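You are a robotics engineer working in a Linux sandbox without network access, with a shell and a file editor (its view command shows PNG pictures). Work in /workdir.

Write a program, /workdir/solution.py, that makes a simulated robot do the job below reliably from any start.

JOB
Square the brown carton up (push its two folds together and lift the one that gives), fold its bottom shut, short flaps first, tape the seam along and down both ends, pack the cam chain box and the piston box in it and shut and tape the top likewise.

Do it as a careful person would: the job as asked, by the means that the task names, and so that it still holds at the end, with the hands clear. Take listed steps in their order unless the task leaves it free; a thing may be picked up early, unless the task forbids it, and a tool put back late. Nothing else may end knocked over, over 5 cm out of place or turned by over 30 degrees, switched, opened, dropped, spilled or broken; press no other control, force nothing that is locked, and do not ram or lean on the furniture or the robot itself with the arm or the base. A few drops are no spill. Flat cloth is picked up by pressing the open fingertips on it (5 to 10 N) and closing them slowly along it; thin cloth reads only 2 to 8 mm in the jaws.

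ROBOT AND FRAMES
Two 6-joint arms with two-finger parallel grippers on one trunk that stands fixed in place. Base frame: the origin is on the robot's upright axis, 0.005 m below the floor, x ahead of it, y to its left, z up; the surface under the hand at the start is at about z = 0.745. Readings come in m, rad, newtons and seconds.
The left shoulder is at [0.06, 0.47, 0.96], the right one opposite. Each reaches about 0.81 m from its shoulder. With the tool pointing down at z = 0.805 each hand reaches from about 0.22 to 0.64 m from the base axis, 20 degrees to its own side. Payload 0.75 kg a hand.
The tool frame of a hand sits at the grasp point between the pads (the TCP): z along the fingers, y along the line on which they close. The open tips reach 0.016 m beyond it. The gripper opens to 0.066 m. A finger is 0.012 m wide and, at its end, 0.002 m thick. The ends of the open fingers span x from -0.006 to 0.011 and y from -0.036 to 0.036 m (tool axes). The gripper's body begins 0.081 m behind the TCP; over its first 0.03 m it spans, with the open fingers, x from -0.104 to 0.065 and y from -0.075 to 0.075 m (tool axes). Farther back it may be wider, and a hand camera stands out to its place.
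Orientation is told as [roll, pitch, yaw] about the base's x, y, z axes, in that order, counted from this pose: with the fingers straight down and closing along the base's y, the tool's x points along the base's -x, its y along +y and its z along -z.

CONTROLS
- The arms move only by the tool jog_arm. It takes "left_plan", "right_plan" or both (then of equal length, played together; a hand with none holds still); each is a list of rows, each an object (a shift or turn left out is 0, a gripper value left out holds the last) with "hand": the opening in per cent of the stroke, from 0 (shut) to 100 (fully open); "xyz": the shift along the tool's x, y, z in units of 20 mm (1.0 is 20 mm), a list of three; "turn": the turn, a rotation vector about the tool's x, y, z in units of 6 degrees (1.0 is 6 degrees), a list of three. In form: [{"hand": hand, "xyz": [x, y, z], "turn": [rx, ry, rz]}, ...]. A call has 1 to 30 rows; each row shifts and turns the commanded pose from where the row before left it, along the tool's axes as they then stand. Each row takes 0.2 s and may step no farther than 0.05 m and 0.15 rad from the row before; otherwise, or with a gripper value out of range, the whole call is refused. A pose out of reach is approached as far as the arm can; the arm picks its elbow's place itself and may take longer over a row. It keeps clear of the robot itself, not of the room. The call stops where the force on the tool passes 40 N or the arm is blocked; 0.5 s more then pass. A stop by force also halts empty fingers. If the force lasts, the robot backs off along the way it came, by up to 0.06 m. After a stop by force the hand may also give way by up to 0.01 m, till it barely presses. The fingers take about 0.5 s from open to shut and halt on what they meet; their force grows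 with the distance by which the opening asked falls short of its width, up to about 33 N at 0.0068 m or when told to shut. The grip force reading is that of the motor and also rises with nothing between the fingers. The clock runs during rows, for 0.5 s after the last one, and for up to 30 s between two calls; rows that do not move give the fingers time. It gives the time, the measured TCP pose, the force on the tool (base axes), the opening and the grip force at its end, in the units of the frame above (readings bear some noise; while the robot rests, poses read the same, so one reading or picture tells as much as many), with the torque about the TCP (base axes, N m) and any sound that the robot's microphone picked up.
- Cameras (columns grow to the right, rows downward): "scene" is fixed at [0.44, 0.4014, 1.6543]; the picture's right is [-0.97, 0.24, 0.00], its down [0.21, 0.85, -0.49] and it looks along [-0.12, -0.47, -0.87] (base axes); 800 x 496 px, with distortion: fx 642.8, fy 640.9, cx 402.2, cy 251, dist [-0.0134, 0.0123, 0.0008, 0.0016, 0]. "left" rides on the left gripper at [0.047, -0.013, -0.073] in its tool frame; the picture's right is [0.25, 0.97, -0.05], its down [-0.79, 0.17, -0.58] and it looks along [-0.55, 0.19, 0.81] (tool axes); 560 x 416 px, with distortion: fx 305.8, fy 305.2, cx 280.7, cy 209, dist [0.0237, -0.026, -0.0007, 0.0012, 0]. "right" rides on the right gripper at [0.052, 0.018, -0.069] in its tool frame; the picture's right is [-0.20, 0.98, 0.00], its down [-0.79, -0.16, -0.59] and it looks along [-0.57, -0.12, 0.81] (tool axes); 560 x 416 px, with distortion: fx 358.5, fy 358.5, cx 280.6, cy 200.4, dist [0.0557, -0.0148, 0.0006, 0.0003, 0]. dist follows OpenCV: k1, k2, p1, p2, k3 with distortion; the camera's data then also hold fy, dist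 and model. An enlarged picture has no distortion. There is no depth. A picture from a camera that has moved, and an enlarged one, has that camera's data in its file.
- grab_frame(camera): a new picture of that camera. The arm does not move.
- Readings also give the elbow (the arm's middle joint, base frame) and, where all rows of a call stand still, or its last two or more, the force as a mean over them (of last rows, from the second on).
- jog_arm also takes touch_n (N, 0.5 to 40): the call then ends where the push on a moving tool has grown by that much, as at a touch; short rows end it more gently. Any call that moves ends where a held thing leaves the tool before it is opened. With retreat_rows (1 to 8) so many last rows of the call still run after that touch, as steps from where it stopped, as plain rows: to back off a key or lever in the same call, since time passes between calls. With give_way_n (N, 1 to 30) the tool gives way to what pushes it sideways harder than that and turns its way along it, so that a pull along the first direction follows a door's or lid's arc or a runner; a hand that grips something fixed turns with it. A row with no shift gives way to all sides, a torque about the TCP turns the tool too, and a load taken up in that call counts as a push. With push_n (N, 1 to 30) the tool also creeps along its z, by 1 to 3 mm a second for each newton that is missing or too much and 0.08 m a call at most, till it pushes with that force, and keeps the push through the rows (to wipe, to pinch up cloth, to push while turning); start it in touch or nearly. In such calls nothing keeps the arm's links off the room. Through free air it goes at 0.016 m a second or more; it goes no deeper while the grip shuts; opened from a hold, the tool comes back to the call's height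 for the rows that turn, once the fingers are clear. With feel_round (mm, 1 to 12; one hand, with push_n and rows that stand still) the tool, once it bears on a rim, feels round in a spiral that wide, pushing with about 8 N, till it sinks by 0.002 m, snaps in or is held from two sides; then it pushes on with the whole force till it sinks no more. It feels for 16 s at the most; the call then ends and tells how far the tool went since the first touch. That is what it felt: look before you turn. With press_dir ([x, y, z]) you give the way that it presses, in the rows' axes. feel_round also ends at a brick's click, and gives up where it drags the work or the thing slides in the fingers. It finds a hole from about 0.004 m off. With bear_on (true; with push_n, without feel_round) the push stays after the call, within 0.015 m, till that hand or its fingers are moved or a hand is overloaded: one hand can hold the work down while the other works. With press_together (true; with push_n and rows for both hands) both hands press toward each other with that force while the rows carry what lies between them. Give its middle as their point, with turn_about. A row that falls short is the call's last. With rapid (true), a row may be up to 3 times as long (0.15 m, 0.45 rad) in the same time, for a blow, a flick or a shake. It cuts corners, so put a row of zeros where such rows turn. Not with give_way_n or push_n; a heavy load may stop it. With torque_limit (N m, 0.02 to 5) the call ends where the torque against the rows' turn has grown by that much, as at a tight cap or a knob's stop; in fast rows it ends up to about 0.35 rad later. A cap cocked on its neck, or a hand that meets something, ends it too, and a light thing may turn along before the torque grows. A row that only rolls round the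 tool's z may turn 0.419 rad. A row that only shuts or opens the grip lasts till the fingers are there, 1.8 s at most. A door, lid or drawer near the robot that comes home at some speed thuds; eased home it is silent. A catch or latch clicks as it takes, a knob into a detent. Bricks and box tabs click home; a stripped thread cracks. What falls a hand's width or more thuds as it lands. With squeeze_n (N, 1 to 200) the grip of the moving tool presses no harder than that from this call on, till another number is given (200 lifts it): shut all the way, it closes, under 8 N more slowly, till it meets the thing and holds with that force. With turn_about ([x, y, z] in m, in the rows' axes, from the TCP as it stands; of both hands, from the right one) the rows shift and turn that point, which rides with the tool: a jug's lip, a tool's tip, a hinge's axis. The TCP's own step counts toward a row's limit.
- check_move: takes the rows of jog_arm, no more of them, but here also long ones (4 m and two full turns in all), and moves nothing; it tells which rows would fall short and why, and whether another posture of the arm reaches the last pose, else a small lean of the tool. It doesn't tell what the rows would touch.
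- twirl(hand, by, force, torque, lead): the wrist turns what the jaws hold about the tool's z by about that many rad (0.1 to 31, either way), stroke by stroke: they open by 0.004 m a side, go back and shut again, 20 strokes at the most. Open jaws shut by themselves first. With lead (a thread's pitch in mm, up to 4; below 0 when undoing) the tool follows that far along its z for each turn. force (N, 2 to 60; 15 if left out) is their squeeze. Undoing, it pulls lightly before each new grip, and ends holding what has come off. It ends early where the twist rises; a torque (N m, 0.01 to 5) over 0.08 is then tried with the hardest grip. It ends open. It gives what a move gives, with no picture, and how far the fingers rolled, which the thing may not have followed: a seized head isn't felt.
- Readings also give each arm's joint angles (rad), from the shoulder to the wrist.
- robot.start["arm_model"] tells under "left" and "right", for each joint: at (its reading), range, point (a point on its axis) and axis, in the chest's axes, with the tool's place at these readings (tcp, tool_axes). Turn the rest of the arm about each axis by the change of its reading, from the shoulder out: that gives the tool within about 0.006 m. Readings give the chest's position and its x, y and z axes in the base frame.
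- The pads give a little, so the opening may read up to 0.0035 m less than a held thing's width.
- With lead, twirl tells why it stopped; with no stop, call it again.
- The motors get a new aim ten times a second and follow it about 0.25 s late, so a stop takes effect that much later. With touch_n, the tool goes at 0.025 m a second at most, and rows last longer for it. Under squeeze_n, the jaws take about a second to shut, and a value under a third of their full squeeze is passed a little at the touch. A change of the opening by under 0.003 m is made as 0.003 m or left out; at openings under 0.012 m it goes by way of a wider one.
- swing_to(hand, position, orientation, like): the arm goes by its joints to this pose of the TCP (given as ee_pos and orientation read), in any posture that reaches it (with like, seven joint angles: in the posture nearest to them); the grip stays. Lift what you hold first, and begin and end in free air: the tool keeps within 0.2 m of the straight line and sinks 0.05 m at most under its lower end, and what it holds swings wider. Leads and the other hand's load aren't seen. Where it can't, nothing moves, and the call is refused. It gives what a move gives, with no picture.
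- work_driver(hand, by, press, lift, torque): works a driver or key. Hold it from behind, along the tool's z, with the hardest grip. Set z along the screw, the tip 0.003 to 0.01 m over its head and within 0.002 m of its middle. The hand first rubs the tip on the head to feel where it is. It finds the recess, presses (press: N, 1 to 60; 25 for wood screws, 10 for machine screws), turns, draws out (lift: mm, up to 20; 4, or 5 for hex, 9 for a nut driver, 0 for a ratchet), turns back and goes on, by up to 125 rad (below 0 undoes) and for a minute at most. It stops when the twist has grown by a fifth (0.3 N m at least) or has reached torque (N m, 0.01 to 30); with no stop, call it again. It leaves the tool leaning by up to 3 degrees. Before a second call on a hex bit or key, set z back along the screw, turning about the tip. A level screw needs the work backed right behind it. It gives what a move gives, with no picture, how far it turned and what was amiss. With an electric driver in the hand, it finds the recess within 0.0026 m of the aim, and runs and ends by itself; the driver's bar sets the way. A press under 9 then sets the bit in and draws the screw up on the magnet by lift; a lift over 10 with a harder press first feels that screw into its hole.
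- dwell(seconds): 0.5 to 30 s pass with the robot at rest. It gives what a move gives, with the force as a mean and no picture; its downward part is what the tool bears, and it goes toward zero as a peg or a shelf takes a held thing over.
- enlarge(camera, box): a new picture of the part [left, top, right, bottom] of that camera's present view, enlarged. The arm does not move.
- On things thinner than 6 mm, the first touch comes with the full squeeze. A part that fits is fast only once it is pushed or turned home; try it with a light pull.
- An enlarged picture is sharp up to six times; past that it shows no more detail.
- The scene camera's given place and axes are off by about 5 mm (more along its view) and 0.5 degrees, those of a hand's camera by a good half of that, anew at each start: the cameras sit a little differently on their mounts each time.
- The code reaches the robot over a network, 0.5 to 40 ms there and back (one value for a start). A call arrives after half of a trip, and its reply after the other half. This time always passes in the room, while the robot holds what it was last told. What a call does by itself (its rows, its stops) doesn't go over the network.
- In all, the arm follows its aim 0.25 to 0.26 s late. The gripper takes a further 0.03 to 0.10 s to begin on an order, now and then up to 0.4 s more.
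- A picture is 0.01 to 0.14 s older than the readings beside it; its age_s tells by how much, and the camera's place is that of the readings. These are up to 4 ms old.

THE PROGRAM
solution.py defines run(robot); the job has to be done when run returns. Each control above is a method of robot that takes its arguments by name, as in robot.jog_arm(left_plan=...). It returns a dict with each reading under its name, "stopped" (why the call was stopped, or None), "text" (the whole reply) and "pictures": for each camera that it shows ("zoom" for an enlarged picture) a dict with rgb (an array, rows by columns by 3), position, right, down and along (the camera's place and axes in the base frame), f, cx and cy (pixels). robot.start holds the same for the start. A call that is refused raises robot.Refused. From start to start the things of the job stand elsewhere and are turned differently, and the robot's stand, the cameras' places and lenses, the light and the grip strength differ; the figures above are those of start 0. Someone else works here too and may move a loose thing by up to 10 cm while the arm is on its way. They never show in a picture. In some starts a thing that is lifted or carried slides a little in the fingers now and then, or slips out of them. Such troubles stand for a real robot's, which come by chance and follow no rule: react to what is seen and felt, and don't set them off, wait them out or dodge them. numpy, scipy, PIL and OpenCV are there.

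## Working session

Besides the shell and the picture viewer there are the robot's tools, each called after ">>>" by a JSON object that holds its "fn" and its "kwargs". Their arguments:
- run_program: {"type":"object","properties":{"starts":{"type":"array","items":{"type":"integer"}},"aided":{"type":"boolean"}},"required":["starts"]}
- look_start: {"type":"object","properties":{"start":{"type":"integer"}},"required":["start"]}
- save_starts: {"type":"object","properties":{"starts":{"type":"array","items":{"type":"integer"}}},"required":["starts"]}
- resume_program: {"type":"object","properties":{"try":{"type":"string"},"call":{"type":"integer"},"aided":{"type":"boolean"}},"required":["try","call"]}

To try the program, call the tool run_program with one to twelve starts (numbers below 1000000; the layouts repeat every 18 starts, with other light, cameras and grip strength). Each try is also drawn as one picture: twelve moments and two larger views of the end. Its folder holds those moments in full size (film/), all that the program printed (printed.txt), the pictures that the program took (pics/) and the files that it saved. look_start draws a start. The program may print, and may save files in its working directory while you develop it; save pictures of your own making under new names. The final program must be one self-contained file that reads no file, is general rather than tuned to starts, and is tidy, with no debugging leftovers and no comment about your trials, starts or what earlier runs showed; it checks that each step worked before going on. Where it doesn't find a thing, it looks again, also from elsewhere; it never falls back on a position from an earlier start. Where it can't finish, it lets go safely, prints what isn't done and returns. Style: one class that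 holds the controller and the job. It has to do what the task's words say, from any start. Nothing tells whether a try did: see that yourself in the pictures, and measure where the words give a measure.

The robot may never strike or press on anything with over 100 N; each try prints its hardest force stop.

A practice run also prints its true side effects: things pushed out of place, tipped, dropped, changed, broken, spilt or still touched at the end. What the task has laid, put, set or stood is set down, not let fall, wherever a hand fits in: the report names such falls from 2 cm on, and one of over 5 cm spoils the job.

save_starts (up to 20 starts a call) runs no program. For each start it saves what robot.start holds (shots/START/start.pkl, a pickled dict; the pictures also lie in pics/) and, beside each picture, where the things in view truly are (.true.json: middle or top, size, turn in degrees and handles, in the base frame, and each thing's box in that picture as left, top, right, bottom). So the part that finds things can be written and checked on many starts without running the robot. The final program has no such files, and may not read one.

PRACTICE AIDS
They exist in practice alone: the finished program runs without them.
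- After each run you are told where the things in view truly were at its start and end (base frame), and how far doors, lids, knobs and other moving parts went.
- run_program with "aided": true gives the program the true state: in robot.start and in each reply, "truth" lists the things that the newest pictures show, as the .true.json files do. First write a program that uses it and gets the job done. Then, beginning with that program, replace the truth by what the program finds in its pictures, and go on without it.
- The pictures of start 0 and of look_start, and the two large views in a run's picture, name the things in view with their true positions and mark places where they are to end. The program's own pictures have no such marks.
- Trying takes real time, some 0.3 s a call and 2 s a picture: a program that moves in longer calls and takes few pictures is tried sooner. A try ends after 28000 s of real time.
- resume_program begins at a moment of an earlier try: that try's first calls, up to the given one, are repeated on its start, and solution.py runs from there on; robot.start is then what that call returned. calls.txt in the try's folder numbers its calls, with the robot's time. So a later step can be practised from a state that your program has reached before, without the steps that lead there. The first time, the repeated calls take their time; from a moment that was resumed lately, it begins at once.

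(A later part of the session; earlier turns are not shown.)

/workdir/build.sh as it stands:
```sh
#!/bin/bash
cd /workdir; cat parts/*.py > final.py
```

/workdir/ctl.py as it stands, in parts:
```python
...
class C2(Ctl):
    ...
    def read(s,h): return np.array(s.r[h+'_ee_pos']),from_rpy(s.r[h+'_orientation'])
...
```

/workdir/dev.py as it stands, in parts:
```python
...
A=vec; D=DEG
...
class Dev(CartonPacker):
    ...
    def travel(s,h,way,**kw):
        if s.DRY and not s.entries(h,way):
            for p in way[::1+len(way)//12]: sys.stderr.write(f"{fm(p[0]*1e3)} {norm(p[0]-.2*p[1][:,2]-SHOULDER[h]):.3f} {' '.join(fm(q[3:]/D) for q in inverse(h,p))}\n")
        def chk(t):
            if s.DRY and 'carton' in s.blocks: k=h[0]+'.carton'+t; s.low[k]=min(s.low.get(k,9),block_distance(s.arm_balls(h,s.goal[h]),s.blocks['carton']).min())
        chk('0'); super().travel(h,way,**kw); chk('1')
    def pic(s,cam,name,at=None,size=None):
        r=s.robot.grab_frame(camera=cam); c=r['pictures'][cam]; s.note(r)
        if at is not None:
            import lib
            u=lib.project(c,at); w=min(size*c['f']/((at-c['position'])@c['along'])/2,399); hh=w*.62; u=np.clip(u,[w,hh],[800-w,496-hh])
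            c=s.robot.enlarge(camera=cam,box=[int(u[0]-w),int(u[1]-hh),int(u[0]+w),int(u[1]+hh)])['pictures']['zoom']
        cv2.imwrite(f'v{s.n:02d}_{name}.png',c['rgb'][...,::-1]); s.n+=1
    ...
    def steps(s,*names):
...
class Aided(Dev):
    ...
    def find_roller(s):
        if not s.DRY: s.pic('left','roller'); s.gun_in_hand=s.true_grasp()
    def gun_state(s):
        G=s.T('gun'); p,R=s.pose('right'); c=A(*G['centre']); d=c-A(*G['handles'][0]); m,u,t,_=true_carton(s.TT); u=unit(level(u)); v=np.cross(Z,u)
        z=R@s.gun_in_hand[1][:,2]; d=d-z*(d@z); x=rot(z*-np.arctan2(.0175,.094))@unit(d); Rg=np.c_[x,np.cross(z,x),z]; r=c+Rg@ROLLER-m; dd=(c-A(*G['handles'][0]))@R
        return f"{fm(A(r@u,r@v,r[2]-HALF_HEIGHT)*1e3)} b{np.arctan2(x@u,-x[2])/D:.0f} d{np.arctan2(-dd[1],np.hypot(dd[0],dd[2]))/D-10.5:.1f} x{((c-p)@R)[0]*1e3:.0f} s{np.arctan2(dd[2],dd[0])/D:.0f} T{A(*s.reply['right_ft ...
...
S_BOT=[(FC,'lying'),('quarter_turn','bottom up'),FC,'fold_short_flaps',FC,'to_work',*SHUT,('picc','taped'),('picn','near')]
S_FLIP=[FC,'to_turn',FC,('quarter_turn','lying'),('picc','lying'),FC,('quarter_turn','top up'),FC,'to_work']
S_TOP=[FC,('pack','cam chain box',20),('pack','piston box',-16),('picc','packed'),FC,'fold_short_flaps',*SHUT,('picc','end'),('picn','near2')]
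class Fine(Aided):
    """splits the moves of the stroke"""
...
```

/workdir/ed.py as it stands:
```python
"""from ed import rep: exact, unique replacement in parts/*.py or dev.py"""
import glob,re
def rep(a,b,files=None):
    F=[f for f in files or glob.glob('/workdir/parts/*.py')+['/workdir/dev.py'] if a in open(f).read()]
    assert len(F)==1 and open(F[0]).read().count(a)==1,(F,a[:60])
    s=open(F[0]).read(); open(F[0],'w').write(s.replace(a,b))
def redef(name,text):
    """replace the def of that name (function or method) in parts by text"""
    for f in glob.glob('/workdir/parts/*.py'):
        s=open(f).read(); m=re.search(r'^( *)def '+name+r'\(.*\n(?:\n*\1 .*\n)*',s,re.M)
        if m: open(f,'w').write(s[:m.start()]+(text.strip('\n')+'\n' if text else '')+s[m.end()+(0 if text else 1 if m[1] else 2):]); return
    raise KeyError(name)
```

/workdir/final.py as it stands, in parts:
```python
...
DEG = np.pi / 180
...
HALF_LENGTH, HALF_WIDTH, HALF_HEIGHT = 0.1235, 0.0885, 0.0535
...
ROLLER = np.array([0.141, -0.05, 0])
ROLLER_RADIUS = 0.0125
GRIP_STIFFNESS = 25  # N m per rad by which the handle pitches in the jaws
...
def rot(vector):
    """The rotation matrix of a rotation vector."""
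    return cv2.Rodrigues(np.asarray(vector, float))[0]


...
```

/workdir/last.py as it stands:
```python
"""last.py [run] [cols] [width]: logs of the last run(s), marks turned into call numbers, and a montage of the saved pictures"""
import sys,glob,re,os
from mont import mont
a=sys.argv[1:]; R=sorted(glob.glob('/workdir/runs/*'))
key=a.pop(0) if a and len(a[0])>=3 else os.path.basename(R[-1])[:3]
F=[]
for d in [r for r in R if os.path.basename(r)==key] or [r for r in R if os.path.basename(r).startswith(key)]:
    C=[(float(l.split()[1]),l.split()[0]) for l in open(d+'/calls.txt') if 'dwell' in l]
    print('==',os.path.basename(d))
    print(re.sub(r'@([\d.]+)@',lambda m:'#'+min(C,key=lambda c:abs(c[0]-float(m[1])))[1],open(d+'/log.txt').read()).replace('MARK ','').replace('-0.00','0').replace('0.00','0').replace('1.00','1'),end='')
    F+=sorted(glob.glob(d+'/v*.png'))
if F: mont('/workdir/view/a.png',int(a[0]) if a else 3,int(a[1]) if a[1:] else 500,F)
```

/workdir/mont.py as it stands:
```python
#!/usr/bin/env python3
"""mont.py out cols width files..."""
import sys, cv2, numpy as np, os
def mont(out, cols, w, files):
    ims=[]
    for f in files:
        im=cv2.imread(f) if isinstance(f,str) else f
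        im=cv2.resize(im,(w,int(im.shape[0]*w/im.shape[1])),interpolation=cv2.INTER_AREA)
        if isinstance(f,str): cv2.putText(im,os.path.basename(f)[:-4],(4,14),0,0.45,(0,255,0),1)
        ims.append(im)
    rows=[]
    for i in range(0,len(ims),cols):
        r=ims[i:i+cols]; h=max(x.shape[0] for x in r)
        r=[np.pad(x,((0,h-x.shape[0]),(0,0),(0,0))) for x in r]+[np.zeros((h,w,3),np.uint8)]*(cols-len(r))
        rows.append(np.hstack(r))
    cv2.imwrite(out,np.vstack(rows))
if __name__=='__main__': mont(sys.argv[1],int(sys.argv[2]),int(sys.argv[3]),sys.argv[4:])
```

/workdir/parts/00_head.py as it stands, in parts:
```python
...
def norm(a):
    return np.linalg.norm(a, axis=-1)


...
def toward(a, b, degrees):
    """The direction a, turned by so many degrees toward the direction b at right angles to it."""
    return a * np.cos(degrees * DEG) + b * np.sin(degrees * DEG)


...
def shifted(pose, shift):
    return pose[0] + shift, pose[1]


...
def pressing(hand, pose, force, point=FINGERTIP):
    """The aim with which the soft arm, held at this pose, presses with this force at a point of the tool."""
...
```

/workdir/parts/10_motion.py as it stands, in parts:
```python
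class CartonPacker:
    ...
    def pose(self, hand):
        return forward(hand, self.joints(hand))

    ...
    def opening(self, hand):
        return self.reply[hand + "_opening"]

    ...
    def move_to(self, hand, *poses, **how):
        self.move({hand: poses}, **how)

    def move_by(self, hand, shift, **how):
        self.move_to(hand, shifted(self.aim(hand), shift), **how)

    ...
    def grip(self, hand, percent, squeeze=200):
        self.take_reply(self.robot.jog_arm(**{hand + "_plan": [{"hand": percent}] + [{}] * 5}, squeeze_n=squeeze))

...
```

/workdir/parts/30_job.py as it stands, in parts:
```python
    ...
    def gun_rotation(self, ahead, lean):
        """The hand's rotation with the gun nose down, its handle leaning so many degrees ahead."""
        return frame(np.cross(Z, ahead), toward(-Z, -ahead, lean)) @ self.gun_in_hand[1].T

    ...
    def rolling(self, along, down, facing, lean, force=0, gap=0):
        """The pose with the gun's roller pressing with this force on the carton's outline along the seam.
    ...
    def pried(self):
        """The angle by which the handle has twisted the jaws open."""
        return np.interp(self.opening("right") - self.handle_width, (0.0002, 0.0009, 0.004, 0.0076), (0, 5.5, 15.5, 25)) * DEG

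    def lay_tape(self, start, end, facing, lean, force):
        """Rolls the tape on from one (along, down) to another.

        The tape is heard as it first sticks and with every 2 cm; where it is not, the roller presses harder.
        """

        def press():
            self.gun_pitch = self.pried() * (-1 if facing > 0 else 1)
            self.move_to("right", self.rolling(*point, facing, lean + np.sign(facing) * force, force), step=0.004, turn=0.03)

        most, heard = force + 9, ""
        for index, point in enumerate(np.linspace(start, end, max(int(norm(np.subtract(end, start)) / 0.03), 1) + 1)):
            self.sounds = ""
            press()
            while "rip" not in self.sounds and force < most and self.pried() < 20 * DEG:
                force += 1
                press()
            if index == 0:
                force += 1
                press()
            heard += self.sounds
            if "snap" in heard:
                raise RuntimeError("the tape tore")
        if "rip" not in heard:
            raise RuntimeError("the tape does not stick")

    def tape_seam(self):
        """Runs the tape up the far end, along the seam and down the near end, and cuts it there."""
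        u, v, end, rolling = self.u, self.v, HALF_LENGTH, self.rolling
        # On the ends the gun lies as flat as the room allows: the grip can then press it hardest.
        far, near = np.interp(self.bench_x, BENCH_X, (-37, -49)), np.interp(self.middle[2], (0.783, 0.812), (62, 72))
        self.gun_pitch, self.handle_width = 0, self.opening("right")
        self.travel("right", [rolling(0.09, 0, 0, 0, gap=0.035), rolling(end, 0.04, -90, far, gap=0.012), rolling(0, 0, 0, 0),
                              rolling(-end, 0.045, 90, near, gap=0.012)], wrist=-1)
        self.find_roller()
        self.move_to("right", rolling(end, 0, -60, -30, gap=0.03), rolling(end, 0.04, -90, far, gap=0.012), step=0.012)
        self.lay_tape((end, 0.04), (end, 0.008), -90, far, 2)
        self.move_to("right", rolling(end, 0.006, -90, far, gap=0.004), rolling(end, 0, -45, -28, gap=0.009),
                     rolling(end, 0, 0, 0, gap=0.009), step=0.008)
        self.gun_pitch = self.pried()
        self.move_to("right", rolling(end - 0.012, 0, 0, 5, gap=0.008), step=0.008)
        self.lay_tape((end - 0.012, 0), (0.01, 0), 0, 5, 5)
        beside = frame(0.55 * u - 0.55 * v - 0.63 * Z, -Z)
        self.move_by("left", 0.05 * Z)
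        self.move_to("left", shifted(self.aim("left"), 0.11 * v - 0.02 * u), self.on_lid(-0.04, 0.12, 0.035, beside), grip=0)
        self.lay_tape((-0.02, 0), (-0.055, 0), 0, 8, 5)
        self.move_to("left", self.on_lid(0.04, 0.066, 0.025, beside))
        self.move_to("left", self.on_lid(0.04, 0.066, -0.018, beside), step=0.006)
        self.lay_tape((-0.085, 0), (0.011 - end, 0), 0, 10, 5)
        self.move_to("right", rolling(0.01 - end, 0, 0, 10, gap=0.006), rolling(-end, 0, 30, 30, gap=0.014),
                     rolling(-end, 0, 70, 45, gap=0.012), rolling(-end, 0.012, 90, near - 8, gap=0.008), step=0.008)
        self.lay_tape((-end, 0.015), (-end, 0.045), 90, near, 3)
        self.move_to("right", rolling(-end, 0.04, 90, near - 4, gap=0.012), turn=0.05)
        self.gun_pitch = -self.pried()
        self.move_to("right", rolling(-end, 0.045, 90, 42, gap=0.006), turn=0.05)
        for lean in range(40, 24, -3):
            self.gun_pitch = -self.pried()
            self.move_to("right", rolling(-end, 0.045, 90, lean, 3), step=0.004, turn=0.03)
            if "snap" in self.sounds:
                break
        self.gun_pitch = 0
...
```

>>> {"fn": "resume_program", "kwargs": {"try": "054_start14", "call": 207, "aided": true}}

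```text
start 14: the program ran to its end; ended at 820 s after 75 calls; force stops 0; side effects: parts carton back top is still touched; parts carton front top is still touched; carton gun is still touched; picture: runs/067_start14/film.png
truly, at the start (base frame, m): brown carton middle [0.39, -0.14, 0.749], turned -87.0 degrees; cam chain box middle [0.37, 0.198, 0.761], turned -102.0 degrees; brown carton inside top [0.346, -0.142, 0.836], turned -87.0 degrees; piston box middle [0.479, 0.224, 0.773], turned -32.0 degrees; brown carton left wall middle [0.389, -0.105, 0.756], turned to 2.0 degrees (shut 90.0, open 0.0); brown carton left bottom flap middle [0.299, -0.109, 0.756], turned to 0.0 degrees (shut 90.0, open 0.0); brown carton front bottom flap middle [0.297, -0.145, 0.749], turned to 0.0 degrees (shut 90.0, open 0.0); brown carton left top flap middle [0.479, -0.101, 0.756], turned to 0.0 degrees (shut 90.0, open 0.0); brown carton front top flap middle [0.484, -0.136, 0.749], turned to 0.0 degrees (shut 90.0, open 0.0); brown carton back wall middle [0.398, -0.31, 0.759], turned to 178.0 degrees (shut 90.0, open 0.0); brown carton back bottom flap middle [0.305, -0.314, 0.759], turned to 0.0 degrees (shut 90.0, open 0.0); brown carton back top flap middle [0.492, -0.306, 0.759], turned to 0.0 degrees (shut 90.0, open 0.0); brown carton right wall middle [0.4, -0.345, 0.752], turned to 2.0 degrees (shut 90.0, open 0.0); brown carton right bottom flap middle [0.31, -0.349, 0.752], turned to -0.0 degrees (shut 90.0, open 0.0); brown carton right top flap middle [0.49, -0.341, 0.752], turned to -0.0 degrees (shut 90.0, open 0.0); red tape gun middle [0.438, -0.503, 0.776], turned -14.0 degrees
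truly, at the end (base frame, m): brown carton middle [0.448, -0.009, 0.8], turned -49.0 degrees; cam chain box middle [0.408, -0.041, 0.768], turned -48.0 degrees; brown carton left top flap middle [0.334, -0.008, 0.844], turned to 93.4 degrees (shut 90.0, open 0.0); brown carton left wall middle [0.305, 0.023, 0.8], turned to 87.9 degrees (shut 90.0, open 0.0); red tape gun middle [0.564, -0.271, 0.883], turned 132.0 degrees; brown carton front top flap middle [0.416, -0.038, 0.85], turned to 90.3 degrees (shut 90.0, open 0.0); brown carton back top flap middle [0.354, -0.1, 0.85], turned to 90.3 degrees (shut 90.0, open 0.0); brown carton left bottom flap middle [0.334, -0.009, 0.753], turned to 89.7 degrees (shut 90.0, open 0.0); brown carton back wall middle [0.322, -0.128, 0.8], turned to 92.1 degrees (shut 90.0, open 0.0); brown carton front bottom flap middle [0.416, -0.038, 0.749], turned to 90.0 degrees (shut 90.0, open 0.0); brown carton right top flap middle [0.436, -0.129, 0.846], turned to 90.1 degrees (shut 90.0, open 0.0); brown carton right bottom flap middle [0.436, -0.129, 0.753], turned to 89.7 degrees (shut 90.0, open 0.0); brown carton right wall middle [0.465, -0.16, 0.8], turned to 87.9 degrees (shut 90.0, open 0.0); carton leaflet middle [0.775, -0.204, 0.88], turned -101.0 degrees
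truly, parts that move: brown carton left wall turns from 90 (shut) to 0 (open) degrees: 2 at the start, 2 to 87.9 on the way, 87.9 at the end; brown carton left bottom flap turns from 90 (shut) to 0 (open) degrees: 0 at the start, 0 to 89.9 on the way, 89.7 at the end; brown carton front bottom flap turns from 90 (shut) to 0 (open) degrees: 0 at the start, 0 to 90.1 on the way, 90 at the end; brown carton left top flap turns from 90 (shut) to 0 (open) degrees: 0 at the start, 0 to 152.9 on the way, 93.4 at the end; brown carton front top flap turns from 90 (shut) to 0 (open) degrees: 0 at the start, -1.2 to 90.3 on the way, 90.3 at the end; brown carton back wall turns from 90 (shut) to 0 (open) degrees: 178 at the start, 92.1 to 178 on the way, 92.1 at the end; brown carton back bottom flap turns from 90 (shut) to 0 (open) degrees: 0 at the start, 0 to 90.2 on the way, 90.1 at the end; brown carton back top flap turns from 90 (shut) to 0 (open) degrees: 0 at the start, 0 to 90.3 on the way, 90.3 at the end
```

```bash
cd /workdir && python3 last.py 2 600 | cut -c1-200
```

```text
== 067_start14
from 054_start14
to_work #216 w88 b[90 90? 90 90] t[-0 0 -1 1] (380 -72 800)-49 t(0 0 1) 
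pack #227 w88 b[90 90? 90 90] t[-0 0 -1 1] (380 -72 800)-49 t(0 0 1) 
pack #238 w88 b[90 90? 90 90] t[-0 0 -1 1] (382 -70 800)-49 t(0 0 1) 
fold_short_flaps #249 w88 b[90 90 90 90?] t[94 90 -1 1] (383 -70 800)-49 t(0 0 1) 
fold_long_flaps #262 w88 b[90 90 90 90?] t[93 90 90 90] (385 -68 800)-49 t(0 0 1) 
take_gun #270 w88 b[90 90 90 90?] t[93 90 90 90] (385 -68 800)-49 t(0 0 1) 
   grasp (55 -14 -11) -3.3 -16.3 
   34 (150 4 -41) b-46 d0.0 x56 s-3 T-0.14 o21.8   r(1 2 1)14N t[93 90 90 90] (385 -68 800)-49 
   35 (137 1 -47) b-47 d1.7 x56 s-3 T-0.45 o22.1   r(4 -1 1)6N  
   36 (137 -1 -53) b-45 d3.3 x55 s-4 T-0.52 o22.2   r(2 0 2)10N  
   37 (136 -2 -58) b-45 d5.7 x54 s-3 T-0.58 o23.0   r(3 0 2)11N  r
   38 (136 -0 -62) b-45 d12.1 x53 s-3 T-0.65 o25.0   r(5 1 3)11N  
   39 (136 -3 -36) b-44 d18.2 x51 s-2 T-1.02 o27.0   r(4 -1 -1)24N  rsnapr
FAIL tape_seam the tape tore [752, 738]
   l(6 -2 21)18N r(4 -1 -1)24N  
```

```bash
cd /workdir && for r in 044 045 046 047 048 051 052 056 057 058 059; do echo "== $r"; grep -h -E "^ +[0-9]+ \(1[34][0-9] .* b-[345]" runs/${r}_start14/log.txt | cut -c1-100 | sed 's/t\[.*\]//' | head -7; done; echo; grep -h -B2 snap runs/04[4-9]*/log.txt runs/05*/log.txt | cut -c1-110
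```

```text
== 044
== 045
== 046
== 047
== 048
== 051
   2 (137 -2 -42) b-49 d0.4 x59 s-1 T-0.54 o21.8   r(5 -3 2)22N  
   3 (136 -3 -43) b-48 d0.5 x59 s-1 T-0.62 o21.8   r(6 -3 3)15N  r
   4 (137 -3 -46) b-48 d1.1 x59 s-0 T-0.77 o21.8   r(8 -4 3)12N  
   5 (137 -2 -19) b-47 d2.1 x58 s-0 T-0.71 o21.9   r(7 -1 -1)17N  rr
== 052
   2 (136 0 -42) b-48 d0.4 x59 s-0 T-0.51 o21.8   r(5 -2 1)6N  
   3 (137 1 -45) b-48 d0.7 x59 s-0 T-0.57 o21.8   r(5 -1 2)13N  r
   4 (136 1 -45) b-48 d1.0 x59 s-0 T-0.73 o21.8   r(7 -1 4)12N  
   5 (137 -1 -20) b-48 d1.9 x58 s0 T-0.74 o21.8   r(6 -1 -1)16N  r
== 056
   34 (149 1 -40) b-46 d-0.0 x56 s1 T-0.18 o21.8   r(0 0 2)13N  
   35 (137 0 -44) b-47 d0.9 x56 s2 T-0.53 o21.8   r(5 -2 1)7N  
   36 (136 0 -45) b-47 d0.9 x56 s2 T-0.66 o21.8   r(6 -1 3)12N  r
   37 (136 1 -49) b-47 d2.4 x56 s1 T-0.79 o22.1   r(7 -0 4)11N  
   38 (137 -3 -24) b-46 d3.9 x55 s2 T-0.77 o22.4   r(6 -3 -2)24N  r
== 057
== 058
== 059
   34 (148 3 -41) b-46 d0.1 x56 s2 T-0.30 o21.8   r(-1 1 1)13N (380 -33 800)-50 
   35 (136 1 -42) b-48 d0.5 x56 s2 T-0.47 o21.8   r(6 -1 1)8N  
   36 (136 0 -48) b-47 d1.4 x56 s2 T-0.63 o21.8   r(5 -1 3)10N  r
   37 (135 2 -47) b-48 d1.5 x57 s2 T-0.81 o22.1   r(8 0 4)10N  
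   38 (136 -2 -25) b-46 d3.7 x56 s3 T-0.92 o22.4   r(5 -2 -2)23N  r

   24 roller(-47 5 11) b45 in(62 -21 -5)(91 -28 -1)   r(1 2 10)18N t[0 0 3 -1] (379 -23 884)-48 
   25 roller(-64 5 11) b47 in(62 -20 -4)(92 -27 -0)   r(1 1 11)19N  
   26 roller(-79 4 11) b50 in(62 -20 -5)(91 -26 -2)   r(2 0 10)20N  snap
--
   3 (91 -8 9) b-39 d-5.2 x62 s-1 T0.76 o22.7   r(2 -1 8)9N  
   4 (83 -11 11) b-42 d-9.8 x62 s-2 T1.04 o23.8   r(2 -1 11)7N  
   5 (77 -13 11) b-45 d-14.5 x61 s-3 T1.07 o25.4   r(2 -0 12)10N  snap
--
   9 (90 -6 11) b-40 d-5.5 x57 s9 T1.02 o22.7   r(1 -1 8)6N  
   10 (83 -7 11) b-43 d-10.7 x59 s9 T1.20 o24.2   r(2 -0 11)7N  
   11 (78 -12 11) b-46 d-14.7 x60 s7 T1.27 o25.6   r(3 -0 15)10N  snap
   12 (98 2 60) b-35 d-0.6 x61 s12 T-0.03 o21.8   r(2 -1 1)14N t[0 0 2 0] (381 -30 884)-50 r
  676 r(-1 -0 -0)7N  snap
--
   15 (96 -2 10) b-38 d-4.9 x50 s27 T0.85 o22.9   r(1 1 10)7N  r
   16 (88 -6 12) b-42 d-10.9 x51 s26 T1.02 o24.6   r(1 0 11)7N  
   17 (85 -9 12) b-44 d-14.2 x52 s24 T1.24 o25.9   r(2 1 15)13N  snap
--
   23 (78 -4 12) b-45 d-13.2 x59 s-20 T1.16 o25.0   r(5 -1 10)6N  
   24 (96 5 64) b-36 d-0.2 x61 s-17 T-0.17 o21.8   r(-1 1 1)14N  r
  676 r(-3 2 1)15N  snap
--
   30 (-136 11 -53) b42 d-1.7 x56 s-3 T0.49 o21.8   r(-3 -2 -1)26N  
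   31 (-137 13 -54) b38 d-1.6 x57 s-2 T0.55 o21.8   r(-5 -1 -1)25N  
   32 (-139 14 -54) b35 d-1.9 x57 s-2 T0.57 o21.8   r(-5 -2 0)25N  snap
--
   56 (-135 5 -21) b71 d-1.7 x53 s3 T0.74 o22.1   r(-11 -5 4)29N  r
   57 (-136 4 -25) b70 d-4.3 x54 s3 T0.83 o22.6   r(-11 -5 6)18N  
   58 (-136 2 -68) b70 d-8.5 x54 s4 T0.92 o23.4   r(-12 -7 -2)27N  rsnapr
```

```bash
cd /workdir && cat > solution.py <<'E'
import sys; sys.path.insert(0,'/workdir')
from dev import *
class T(Aided):
    def at(s,al,ac,b,f=0,gap=0): return shifted(s.rolling(al,0,0,b,f,gap),ac*s.v)
    def test(s,name,*P):
        print(name); P=[A(*p) for p in P]; s.gun_pitch=0
        s.move_to('right',s.at(*P[0][:3],0,.03),s.at(*P[0][:3],0,.008)); s.snd=''
        pts=[np.r_[P[0][:3],f] for f in np.arange(2,P[0][3]+.1,.5)]
        for a,b in zip(P,P[1:]): pts+=list(np.linspace(a,b,int(max(norm((b-a)[:2])/.005,abs(b-a)[2]/2))+1)[1:])
        for p in pts:
            s.gun_pitch=s.pried()*np.sign(p[2]-10); s.move_to('right',s.at(*p),step=.004)
            if not s.DRY and (s.snd or any(np.allclose(p,x) for x in P)): print(' ',p[3].round(1),*s.gun_state().split()[:5],s.snd.replace('heard:','')); s.snd=''
        s.move_by('right',.04*Z); s.pic('scene',name,s.middle+.06*s.u+.05*Z,.22)
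        for k in range(8):
            if 'snap' in s.snd: break
            s.move_by('right',.02*Z)
        if not s.DRY: print('  up',*s.gun_state().split()[:4],s.snd.replace('heard:',''))
    def go(s):
        s.verbose=False; s.grip('right',0); s.gun_pitch, s.handle_width = 0, s.opening("right")
        s.travel('right',[s.at(.09,0,0,0,.035)],wrist=-1); s.find_roller()
        s.test('A',(.1,0,8,5.5),(.05,0,8,5.5),(.1,0,8,5.5),(.02,0,8,5.5))
        s.test('B',(.08,.055,8,5.5),(.095,.055,8,5.5),(.03,.055,8,5.5))
        s.test('C',(.11,-.055,25,5.5),(.105,-.055,40,5),(.07,-.055,50,5))
        s.test('D',(.05,-.05,8,5.5),(.04,-.05,8,5.5),(.02,.03,8,5.5))
def run(robot):
    c=T(robot); c.done=()
    c.steps('go')
E
python3 dry.py 067 270
```

```text
 go  r.q5:8;dry ok
```

>>> {"fn": "resume_program", "kwargs": {"try": "067_start14", "call": 270, "aided": true}}

```text
start 14: the program ran to its end; ended at 950 s after 163 calls; force stops 0; side effects: parts carton back top is still touched; parts carton front top is still touched; carton gun is still touched; picture: runs/068_start14/film.png
truly, at the start (base frame, m): brown carton middle [0.39, -0.14, 0.749], turned -87.0 degrees; cam chain box middle [0.37, 0.198, 0.761], turned -102.0 degrees; brown carton inside top [0.346, -0.142, 0.836], turned -87.0 degrees; piston box middle [0.479, 0.224, 0.773], turned -32.0 degrees; brown carton left wall middle [0.389, -0.105, 0.756], turned to 2.0 degrees (shut 90.0, open 0.0); brown carton left bottom flap middle [0.299, -0.109, 0.756], turned to 0.0 degrees (shut 90.0, open 0.0); brown carton front bottom flap middle [0.297, -0.145, 0.749], turned to 0.0 degrees (shut 90.0, open 0.0); brown carton left top flap middle [0.479, -0.101, 0.756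], turned to 0.0 degrees (shut 90.0, open 0.0); brown carton front top flap middle [0.484, -0.136, 0.749], turned to 0.0 degrees (shut 90.0, open 0.0); brown carton back wall middle [0.398, -0.31, 0.759], turned to 178.0 degrees (shut 90.0, open 0.0); brown carton back bottom flap middle [0.305, -0.314, 0.759], turned to 0.0 degrees (shut 90.0, open 0.0); brown carton back top flap middle [0.492, -0.306, 0.759], turned to 0.0 degrees (shut 90.0, open 0.0); brown carton right wall middle [0.4, -0.345, 0.752], turned to 2.0 degrees (shut 90.0, open 0.0); brown carton right bottom flap middle [0.31, -0.349, 0.752], turned to -0.0 degrees (shut 90.0, open 0.0); brown carton right top flap middle [0.49, -0.341, 0.752], turned to -0.0 degrees (shut 90.0, open 0.0); red tape gun middle [0.438, -0.503, 0.776], turned -14.0 degrees
truly, at the end (base frame, m): brown carton middle [0.448, -0.009, 0.8], turned -49.0 degrees; brown carton left top flap middle [0.334, -0.008, 0.844], turned to 93.2 degrees (shut 90.0, open 0.0); brown carton left wall middle [0.304, 0.023, 0.8], turned to 87.9 degrees (shut 90.0, open 0.0); red tape gun middle [0.428, -0.091, 1.2], turned -113.0 degrees; brown carton front top flap middle [0.415, -0.038, 0.85], turned to 90.4 degrees (shut 90.0, open 0.0); brown carton back top flap middle [0.354, -0.1, 0.85], turned to 90.3 degrees (shut 90.0, open 0.0); brown carton back wall middle [0.321, -0.128, 0.8], turned to 92.1 degrees (shut 90.0, open 0.0); brown carton right top flap middle [0.435, -0.129, 0.846], turned to 91.1 degrees (shut 90.0, open 0.0); brown carton right wall middle [0.465, -0.16, 0.8], turned to 87.9 degrees (shut 90.0, open 0.0)
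truly, parts that move: brown carton left wall turns from 90 (shut) to 0 (open) degrees: 2 at the start, 2 to 87.9 on the way, 87.9 at the end; brown carton left bottom flap turns from 90 (shut) to 0 (open) degrees: 0 at the start, 0 to 89.9 on the way, 89.7 at the end; brown carton front bottom flap turns from 90 (shut) to 0 (open) degrees: 0 at the start, 0 to 90.1 on the way, 90 at the end; brown carton left top flap turns from 90 (shut) to 0 (open) degrees: 0 at the start, 0 to 152.6 on the way, 93.2 at the end; brown carton front top flap turns from 90 (shut) to 0 (open) degrees: 0 at the start, -1.2 to 90.4 on the way, 90.4 at the end; brown carton back wall turns from 90 (shut) to 0 (open) degrees: 178 at the start, 92.1 to 178 on the way, 92.1 at the end; brown carton back bottom flap turns from 90 (shut) to 0 (open) degrees: 0 at the start, 0 to 90.2 on the way, 90 at the end; brown carton back top flap turns from 90 (shut) to 0 (open) degrees: 0 at the start, 0 to 90.3 on the way, 90.3 at the end
```

```bash
cd /workdir && python3 last.py 2 600 | cut -c1-200
```

```text
== 068_start14
from 067_start14
   grasp (56 -15 -6) 2.2 -15.5 
A
  2.5 (96 2 11) b7 d-0.7  rip
  5.5 (96 1 10) b7 d-0.6 
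  5.5 (70 -1 11) b8 d-0.6  rip
  5.5 (53 2 11) b8 d-0.4  rip
  5.5 (56 -1 11) b6 d-1.2  rip
  5.5 (78 -2 11) b6 d-0.7  rip
  5.5 (94 -1 11) b6 d-1.1 
  5.5 (75 -1 11) b7 d-1.3  rip
  5.5 (52 3 11) b8 d-0.5  rip
  5.5 (36 4 11) b8 d-0.9  rip
  5.5 (23 4 11) b8 d-0.6 
  up (16 -6 115) b8  snap
B
  5.5 (81 55 11) b8 d-0.6 
  5.5 (81 55 11) b4 d-2.0 
  5.5 (80 55 11) b7 d-1.3 
  5.5 (34 58 11) b8 d-0.2 
  up (28 48 195) b8 
C
  5.5 (109 -54 11) b25 d0.1 
  5.0 (107 -54 12) b41 d1.6 
  5.0 (74 -54 11) b52 d2.3 
  up (60 -59 190) b47 
D
  5.5 (49 -46 11) b7 d-0.3 
  5.5 (44 -43 12) b9 d0.0 
  5.5 (24 14 8) b9 d0.5 
  up (18 11 200) b9 
go #433 w88 b[90? 90? 90? 90?] t[93 91 90 90] (384 -68 800)-49 t(0 0 1) 
```

View /workdir/view/a.png

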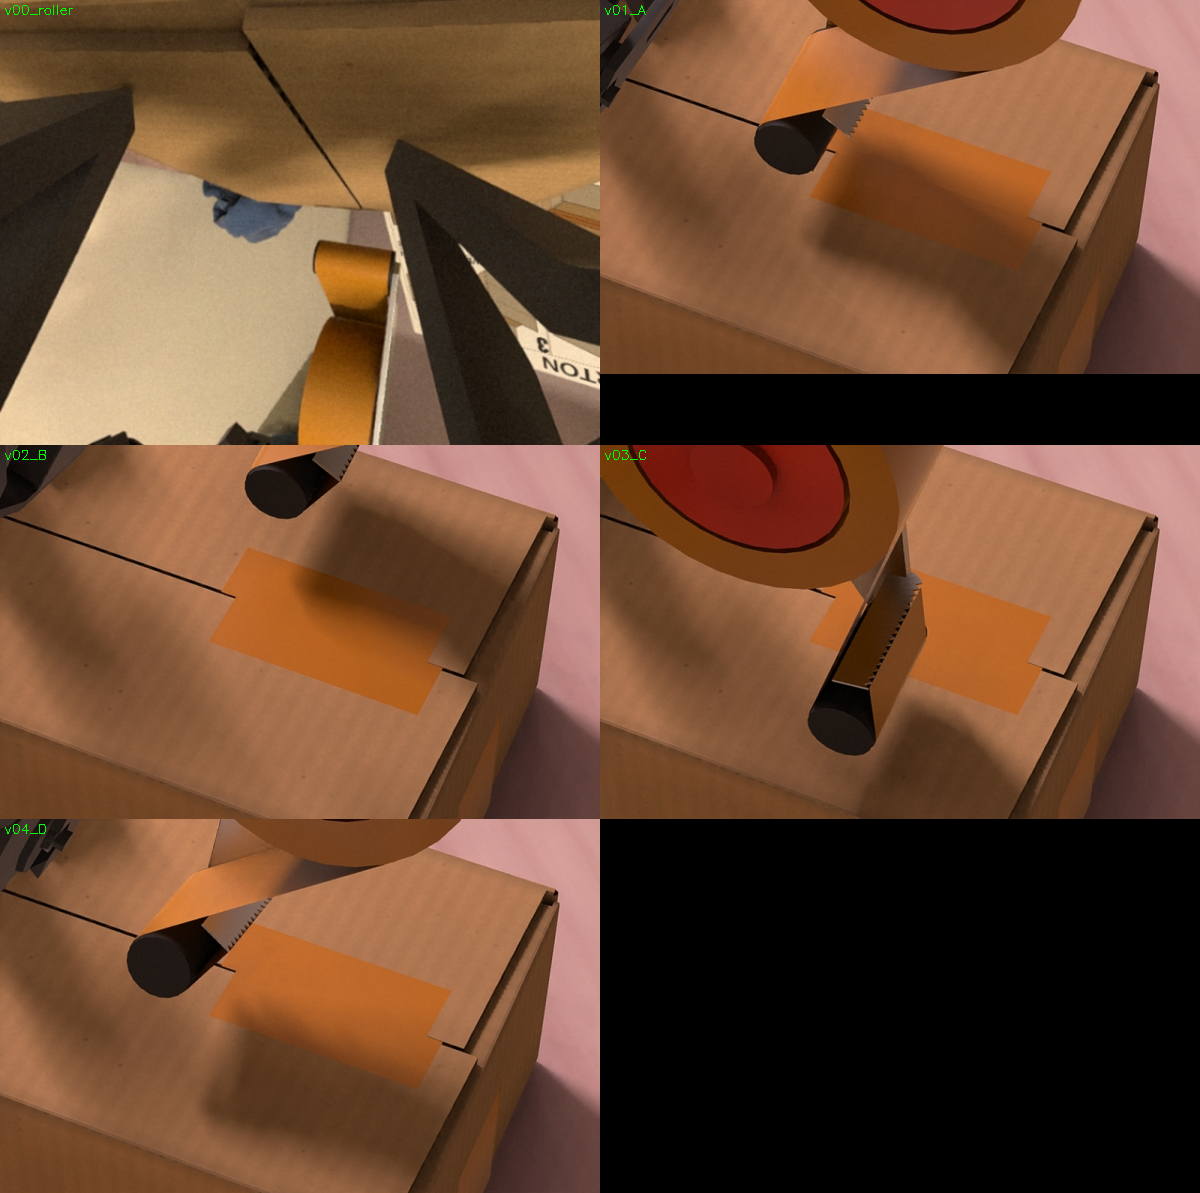

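```bash
cd /workdir && cat > solution.py <<'E'
import sys; sys.path.insert(0,'/workdir')
from dev import *
class T(Aided):
    def at(s,dn,ac,b,f=0,gap=0): return shifted(s.rolling(HALF_LENGTH,dn,-90,b,f,gap),ac*s.v)
    def test(s,name,*P):
        print(name); P=[A(*p) for p in P]; s.gun_pitch=0
        s.move_to('right',s.at(*P[0][:3],0,.012)); s.snd=''
        pts=[np.r_[P[0][:3],f] for f in np.arange(1.5,P[0][3]+.1,.5)]
        for a,b in zip(P,P[1:]): pts+=list(np.linspace(a,b,int(max(norm((b-a)[:2])/.004,abs(b-a)[2]/2))+2)[1:])
        for p in pts:
            s.move_to('right',s.at(*p),step=.004)
            if not s.DRY and (s.snd or any(np.allclose(p,x) for x in P)): print(' ',p[3].round(1),*s.gun_state().split()[:5],s.snd.replace('heard:','')); s.snd=''
        s.move_to('right',s.at(.0,0,-30,0,.03)); s.pic('scene',name,s.middle+.11*s.u+.02*Z,.2)
        if not s.DRY: print('  up',*s.gun_state().split()[:4],s.snd.replace('heard:',''))
    def go(s):
        s.verbose=False; s.grip('right',0); s.gun_pitch, s.handle_width = 0, s.opening("right")
        s.travel('right',[s.rolling(.09,0,0,0,0,.035)],wrist=-1); s.find_roller()
        s.move_to("right", s.rolling(HALF_LENGTH, 0, -60, -30, gap=0.03))
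        s.test('A',(.04,0,-50,4.5),(.02,0,-35,4.5),(.045,0,-35,4.5),(.02,0,-35,4.5))
        s.test('B',(.04,0,-55,4.5),(.085,0,-55,4.5),(.04,0,-55,4.5))
        s.test('C',(.05,0.012,-55,4.5),(.02,.012,-55,4.5))
        s.test('D',(.05,0.022,-55,4.5),(.02,.022,-55,4.5))
        s.test('E',(.05,0.032,-55,4.5),(.02,.032,-55,4.5))
def run(robot):
    c=T(robot); c.done=()
    c.steps('go')
E
python3 dry.py 067 270
```

```text
 go  r.table:-29;dry ok
```

>>> {"fn": "resume_program", "kwargs": {"try": "067_start14", "call": 270, "aided": true}}

```text
start 14: the program ran to its end; ended at 915 s after 130 calls; force stops 0; side effects: parts carton back top is still touched; parts carton front top is still touched; carton gun is still touched; picture: runs/069_start14/film.png
truly, at the start (base frame, m): brown carton middle [0.39, -0.14, 0.749], turned -87.0 degrees; cam chain box middle [0.37, 0.198, 0.761], turned -102.0 degrees; brown carton inside top [0.346, -0.142, 0.836], turned -87.0 degrees; piston box middle [0.479, 0.224, 0.773], turned -32.0 degrees; brown carton left wall middle [0.389, -0.105, 0.756], turned to 2.0 degrees (shut 90.0, open 0.0); brown carton left bottom flap middle [0.299, -0.109, 0.756], turned to 0.0 degrees (shut 90.0, open 0.0); brown carton front bottom flap middle [0.297, -0.145, 0.749], turned to 0.0 degrees (shut 90.0, open 0.0); brown carton left top flap middle [0.479, -0.101, 0.756], turned to 0.0 degrees (shut 90.0, open 0.0); brown carton front top flap middle [0.484, -0.136, 0.749], turned to 0.0 degrees (shut 90.0, open 0.0); brown carton back wall middle [0.398, -0.31, 0.759], turned to 178.0 degrees (shut 90.0, open 0.0); brown carton back bottom flap middle [0.305, -0.314, 0.759], turned to 0.0 degrees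 (shut 90.0, open 0.0); brown carton back top flap middle [0.492, -0.306, 0.759], turned to 0.0 degrees (shut 90.0, open 0.0); brown carton right wall middle [0.4, -0.345, 0.752], turned to 2.0 degrees (shut 90.0, open 0.0); brown carton right bottom flap middle [0.31, -0.349, 0.752], turned to -0.0 degrees (shut 90.0, open 0.0); brown carton right top flap middle [0.49, -0.341, 0.752], turned to -0.0 degrees (shut 90.0, open 0.0); red tape gun middle [0.438, -0.503, 0.776], turned -14.0 degrees
truly, at the end (base frame, m): brown carton middle [0.448, -0.009, 0.8], turned -49.0 degrees; brown carton left top flap middle [0.334, -0.008, 0.844], turned to 93.2 degrees (shut 90.0, open 0.0); brown carton left wall middle [0.304, 0.023, 0.8], turned to 87.8 degrees (shut 90.0, open 0.0); red tape gun middle [0.572, -0.277, 0.94], turned 123.0 degrees; brown carton front top flap middle [0.415, -0.037, 0.85], turned to 90.3 degrees (shut 90.0, open 0.0); brown carton back top flap middle [0.354, -0.099, 0.85], turned to 90.3 degrees (shut 90.0, open 0.0); brown carton back wall middle [0.321, -0.128, 0.8], turned to 92.2 degrees (shut 90.0, open 0.0); brown carton right top flap middle [0.435, -0.129, 0.846], turned to 90.6 degrees (shut 90.0, open 0.0); brown carton right wall middle [0.465, -0.16, 0.8], turned to 87.8 degrees (shut 90.0, open 0.0); carton leaflet middle [0.775, -0.204, 0.88], turned -101.0 degrees
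truly, parts that move: brown carton left wall turns from 90 (shut) to 0 (open) degrees: 2 at the start, 2 to 87.9 on the way, 87.8 at the end; brown carton left bottom flap turns from 90 (shut) to 0 (open) degrees: 0 at the start, 0 to 0 on the way, 0 at the end; brown carton front bottom flap turns from 90 (shut) to 0 (open) degrees: 0 at the start, 0 to 0 on the way, 0 at the end; brown carton left top flap turns from 90 (shut) to 0 (open) degrees: 0 at the start, 0 to 93.2 on the way, 93.2 at the end; brown carton front top flap turns from 90 (shut) to 0 (open) degrees: 0 at the start, 0 to 90.3 on the way, 90.3 at the end; brown carton back wall turns from 90 (shut) to 0 (open) degrees: 178 at the start, 92.1 to 178 on the way, 92.2 at the end; brown carton back bottom flap turns from 90 (shut) to 0 (open) degrees: 0 at the start, 0 to 0 on the way, 0 at the end; brown carton back top flap turns from 90 (shut) to 0 (open) degrees: 0 at the start, 0 to 90.3 on the way, 90.3 at the end
```

```bash
cd /workdir && python3 last.py 3 400 | cut -c1-200
```

```text
== 069_start14
from 067_start14
   grasp (55 -15 -5) 2.5 -16.0 
A
  2.0 (136 0 -46) b-49 d0.8  rip
  4.5 (136 -2 -54) b-48 d2.6  snap, rip
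  4.5 (136 -0 -50) b-46 d3.1  snap, rip
  4.5 (137 1 -36) b-34 d4.0  rip
  4.5 (136 1 -31) b-33 d3.7 
  4.5 (136 2 -45) b-32 d4.1  rip
  4.5 (137 1 -56) b-32 d4.4  snap, rip
  4.5 (136 0 -34) b-32 d4.5 
  up (169 4 -7) b-28 
B
  2.0 (137 2 -47) b-53 d1.2  snap, rip
  4.5 (137 1 -54) b-52 d2.5 
  4.5 (137 2 -54) b-53 d2.5  snap, rip
  4.5 (137 3 -65) b-53 d2.6  rip
  4.5 (136 9 -60) b-56 d0.6 
  4.5 (136 -0 -66) b-53 d1.4  rip
  4.5 (137 -4 -65) b-51 d3.4  rip
  4.5 (137 -5 -60) b-50 d4.0 
  up (167 2 -7) b-29 
C
  4.5 (137 10 -61) b-53 d1.9 
  4.5 (137 9 -50) b-50 d4.8  snap, rip
  4.5 (136 9 -43) b-50 d4.5 
  up (167 2 -8) b-29 
D
  4.5 (136 21 -64) b-52 d2.7 
  4.5 (135 20 -43) b-50 d4.4 
  up (167 2 -9) b-28 
E
  4.5 (136 32 -66) b-52 d2.6 
  4.5 (136 31 -45) b-50 d4.9 
  up (170 3 -13) b-28 
go #400 w88 b[90? 90? 90? 90?] t[93 91 90 90] (384 -68 800)-49 t(0 0 1) 
```

View /workdir/view/a.png

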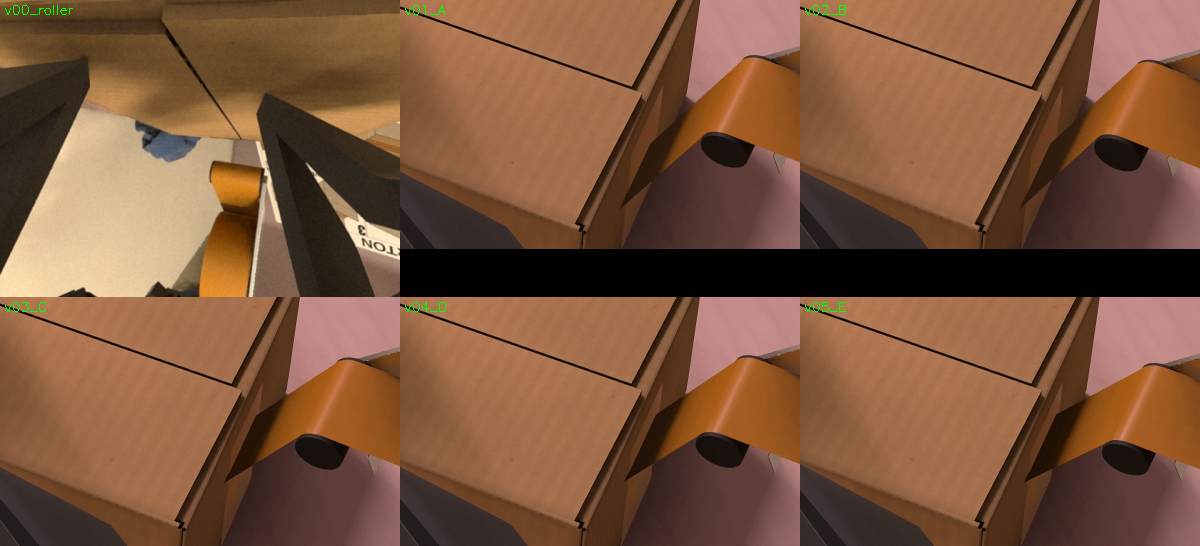

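```bash
cd /workdir && python3 - <<'E'
from ed import rep,redef
redef('rolling','''
    def outline(self, along, down, facing, gap=0):
        """Where the roller's axle is on the carton's outline along the seam, and the gun's bank there.

        The point lies so far along u from the middle and down from the lid. The surface there faces so many
        degrees from up toward -u, the way that the gun goes. The bank lifts the gripper clear of the deck.
        """
        bank = 0.14 * max(facing, 0) * DEG if self.posture == "top up" else 0
        point = self.middle + along * self.u + bank * (0.025 - down) * self.v + (HALF_HEIGHT - down) * Z
        return point + (ROLLER_RADIUS + gap) * toward(Z, -self.u, facing), bank

    def rolling(self, along, down, facing, lean, force=0, gap=0):
        """The pose with the roller pressing with this force on the outline, allowing for how arm and grip give."""
        roller, bank = self.outline(along, down, facing, gap)
        push = -force * toward(Z, -self.u, facing)
        rotation = rot(-bank * self.u) @ self.gun_rotation(-self.u, lean)
        point = self.gun_in_hand[0] + self.gun_in_hand[1] @ ROLLER
        pitch = self.gun_pitch + np.cross(rotation @ point, push + 1.4 * Z) @ self.v / GRIP_STIFFNESS
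        position, rotation = pressing("right", (roller - rotation @ point, rotation), push, point)
        return position, rotation @ rot(pitch * Z)

    def roller(self):
        position, rotation = self.pose("right")
        return position + rotation @ rot(-self.gun_pitch * Z) @ (self.gun_in_hand[0] + self.gun_in_hand[1] @ ROLLER)
''')
redef('lay_tape','''
    def lay_tape(self, start, end, facing, lean, force):
        """Rolls the tape on from one (along, down) to another.

        The tape is heard as it first sticks and with every 2 cm; where it is not, the roller presses harder.
        """
        normal, correction = toward(Z, -self.u, facing), np.zeros(3)

        def press():
            self.move_to("right", shifted(self.rolling(*point, facing, lean + np.sign(facing) * force, force), correction), step=0.004, turn=0.03)
            self.gun_pitch = self.pried() * (-1 if facing > 0 else 1)
            drift = self.roller() - self.outline(*point, facing)[0]
            correction[:] = np.clip(correction - 0.6 * (drift - (drift @ normal) * normal), -0.015, 0.015)

        most, heard = force + 7, ""
        for index, point in enumerate(np.linspace(start, end, max(int(norm(np.subtract(end, start)) / 0.03), 1) + 1)):
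            self.sounds = ""
            press()
            while "rip" not in self.sounds and force < most and self.pried() < 20 * DEG:
                force += 0.5
                press()
            force += 0.5 * (index == 0)
            heard += self.sounds
            if "snap" in heard:
                raise RuntimeError("the tape tore")
        if "rip" not in heard:
            raise RuntimeError("the tape does not stick")
''')
rep("self.lay_tape((end, 0.04), (end, 0.008), -90, far, 2)","self.lay_tape((end, 0.037), (end, 0.01), -90, far, 1.5)")
rep("self.lay_tape((-end, 0.015), (-end, 0.045), 90, near, 3)","self.lay_tape((-end, 0.013), (-end, 0.039), 90, near, 2.5)")
s=open('parts/30_job.py').read().replace('rolling(-end, 0.045,','rolling(-end, 0.04,'); open('parts/30_job.py','w').write(s)
E
cat > solution.py <<'E'
import sys; sys.path.insert(0,'/workdir')
from dev import *
def run(robot):
    c=Fine(robot); c.verbose=False; c.k=0
    c.steps(*S_BOT,*S_FLIP,*S_TOP)
E
python3 dry.py 067 270
```

```text
 tape_seam  r.deck:9 r.arm:3 l.Fm:12 l.arm:9; put_gun_back  r.table:-19 r.gun:-26;dry ok
```

>>> {"fn": "resume_program", "kwargs": {"try": "067_start14", "call": 270, "aided": true}}

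```text
start 14: the program ran to its end; ended at 852 s after 35 calls; force stops 0; side effects: parts carton back top is still touched; parts carton front top is still touched; carton gun is still touched; picture: runs/070_start14/film.png
truly, at the start (base frame, m): brown carton middle [0.39, -0.14, 0.749], turned -87.0 degrees; cam chain box middle [0.37, 0.198, 0.761], turned -102.0 degrees; brown carton inside top [0.346, -0.142, 0.836], turned -87.0 degrees; piston box middle [0.479, 0.224, 0.773], turned -32.0 degrees; brown carton left wall middle [0.389, -0.105, 0.756], turned to 2.0 degrees (shut 90.0, open 0.0); brown carton left bottom flap middle [0.299, -0.109, 0.756], turned to 0.0 degrees (shut 90.0, open 0.0); brown carton front bottom flap middle [0.297, -0.145, 0.749], turned to 0.0 degrees (shut 90.0, open 0.0); brown carton left top flap middle [0.479, -0.101, 0.756], turned to 0.0 degrees (shut 90.0, open 0.0); brown carton front top flap middle [0.484, -0.136, 0.749], turned to 0.0 degrees (shut 90.0, open 0.0); brown carton back wall middle [0.398, -0.31, 0.759], turned to 178.0 degrees (shut 90.0, open 0.0); brown carton back bottom flap middle [0.305, -0.314, 0.759], turned to 0.0 degrees (shut 90.0, open 0.0); brown carton back top flap middle [0.492, -0.306, 0.759], turned to 0.0 degrees (shut 90.0, open 0.0); brown carton right wall middle [0.4, -0.345, 0.752], turned to 2.0 degrees (shut 90.0, open 0.0); brown carton right bottom flap middle [0.31, -0.349, 0.752], turned to -0.0 degrees (shut 90.0, open 0.0); brown carton right top flap middle [0.49, -0.341, 0.752], turned to -0.0 degrees (shut 90.0, open 0.0); red tape gun middle [0.438, -0.503, 0.776], turned -14.0 degrees
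truly, at the end (base frame, m): brown carton left top flap middle [0.334, -0.008, 0.843], turned to 94.9 degrees (shut 90.0, open 0.0); red tape gun middle [0.418, -0.093, 1.013], turned -40.0 degrees; brown carton left wall middle [0.304, 0.023, 0.8], turned to 87.9 degrees (shut 90.0, open 0.0); brown carton front top flap middle [0.415, -0.038, 0.85], turned to 90.4 degrees (shut 90.0, open 0.0); brown carton back top flap middle [0.354, -0.1, 0.85], turned to 90.3 degrees (shut 90.0, open 0.0); brown carton back wall middle [0.321, -0.128, 0.8], turned to 92.1 degrees (shut 90.0, open 0.0); brown carton right top flap middle [0.435, -0.129, 0.845], turned to 91.7 degrees (shut 90.0, open 0.0); brown carton right wall middle [0.465, -0.16, 0.8], turned to 87.9 degrees (shut 90.0, open 0.0)
truly, parts that move: brown carton left wall turns from 90 (shut) to 0 (open) degrees: 2 at the start, 2 to 87.9 on the way, 87.9 at the end; brown carton left bottom flap turns from 90 (shut) to 0 (open) degrees: 0 at the start, 0 to 0 on the way, 0 at the end; brown carton front bottom flap turns from 90 (shut) to 0 (open) degrees: 0 at the start, 0 to 0 on the way, 0 at the end; brown carton left top flap turns from 90 (shut) to 0 (open) degrees: 0 at the start, 0 to 94.9 on the way, 94.9 at the end; brown carton front top flap turns from 90 (shut) to 0 (open) degrees: 0 at the start, 0 to 90.4 on the way, 90.4 at the end; brown carton back wall turns from 90 (shut) to 0 (open) degrees: 178 at the start, 92.1 to 178 on the way, 92.1 at the end; brown carton back bottom flap turns from 90 (shut) to 0 (open) degrees: 0 at the start, 0 to 0 on the way, 0 at the end; brown carton back top flap turns from 90 (shut) to 0 (open) degrees: 0 at the start, 0 to 90.4 on the way, 90.3 at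 the end
```

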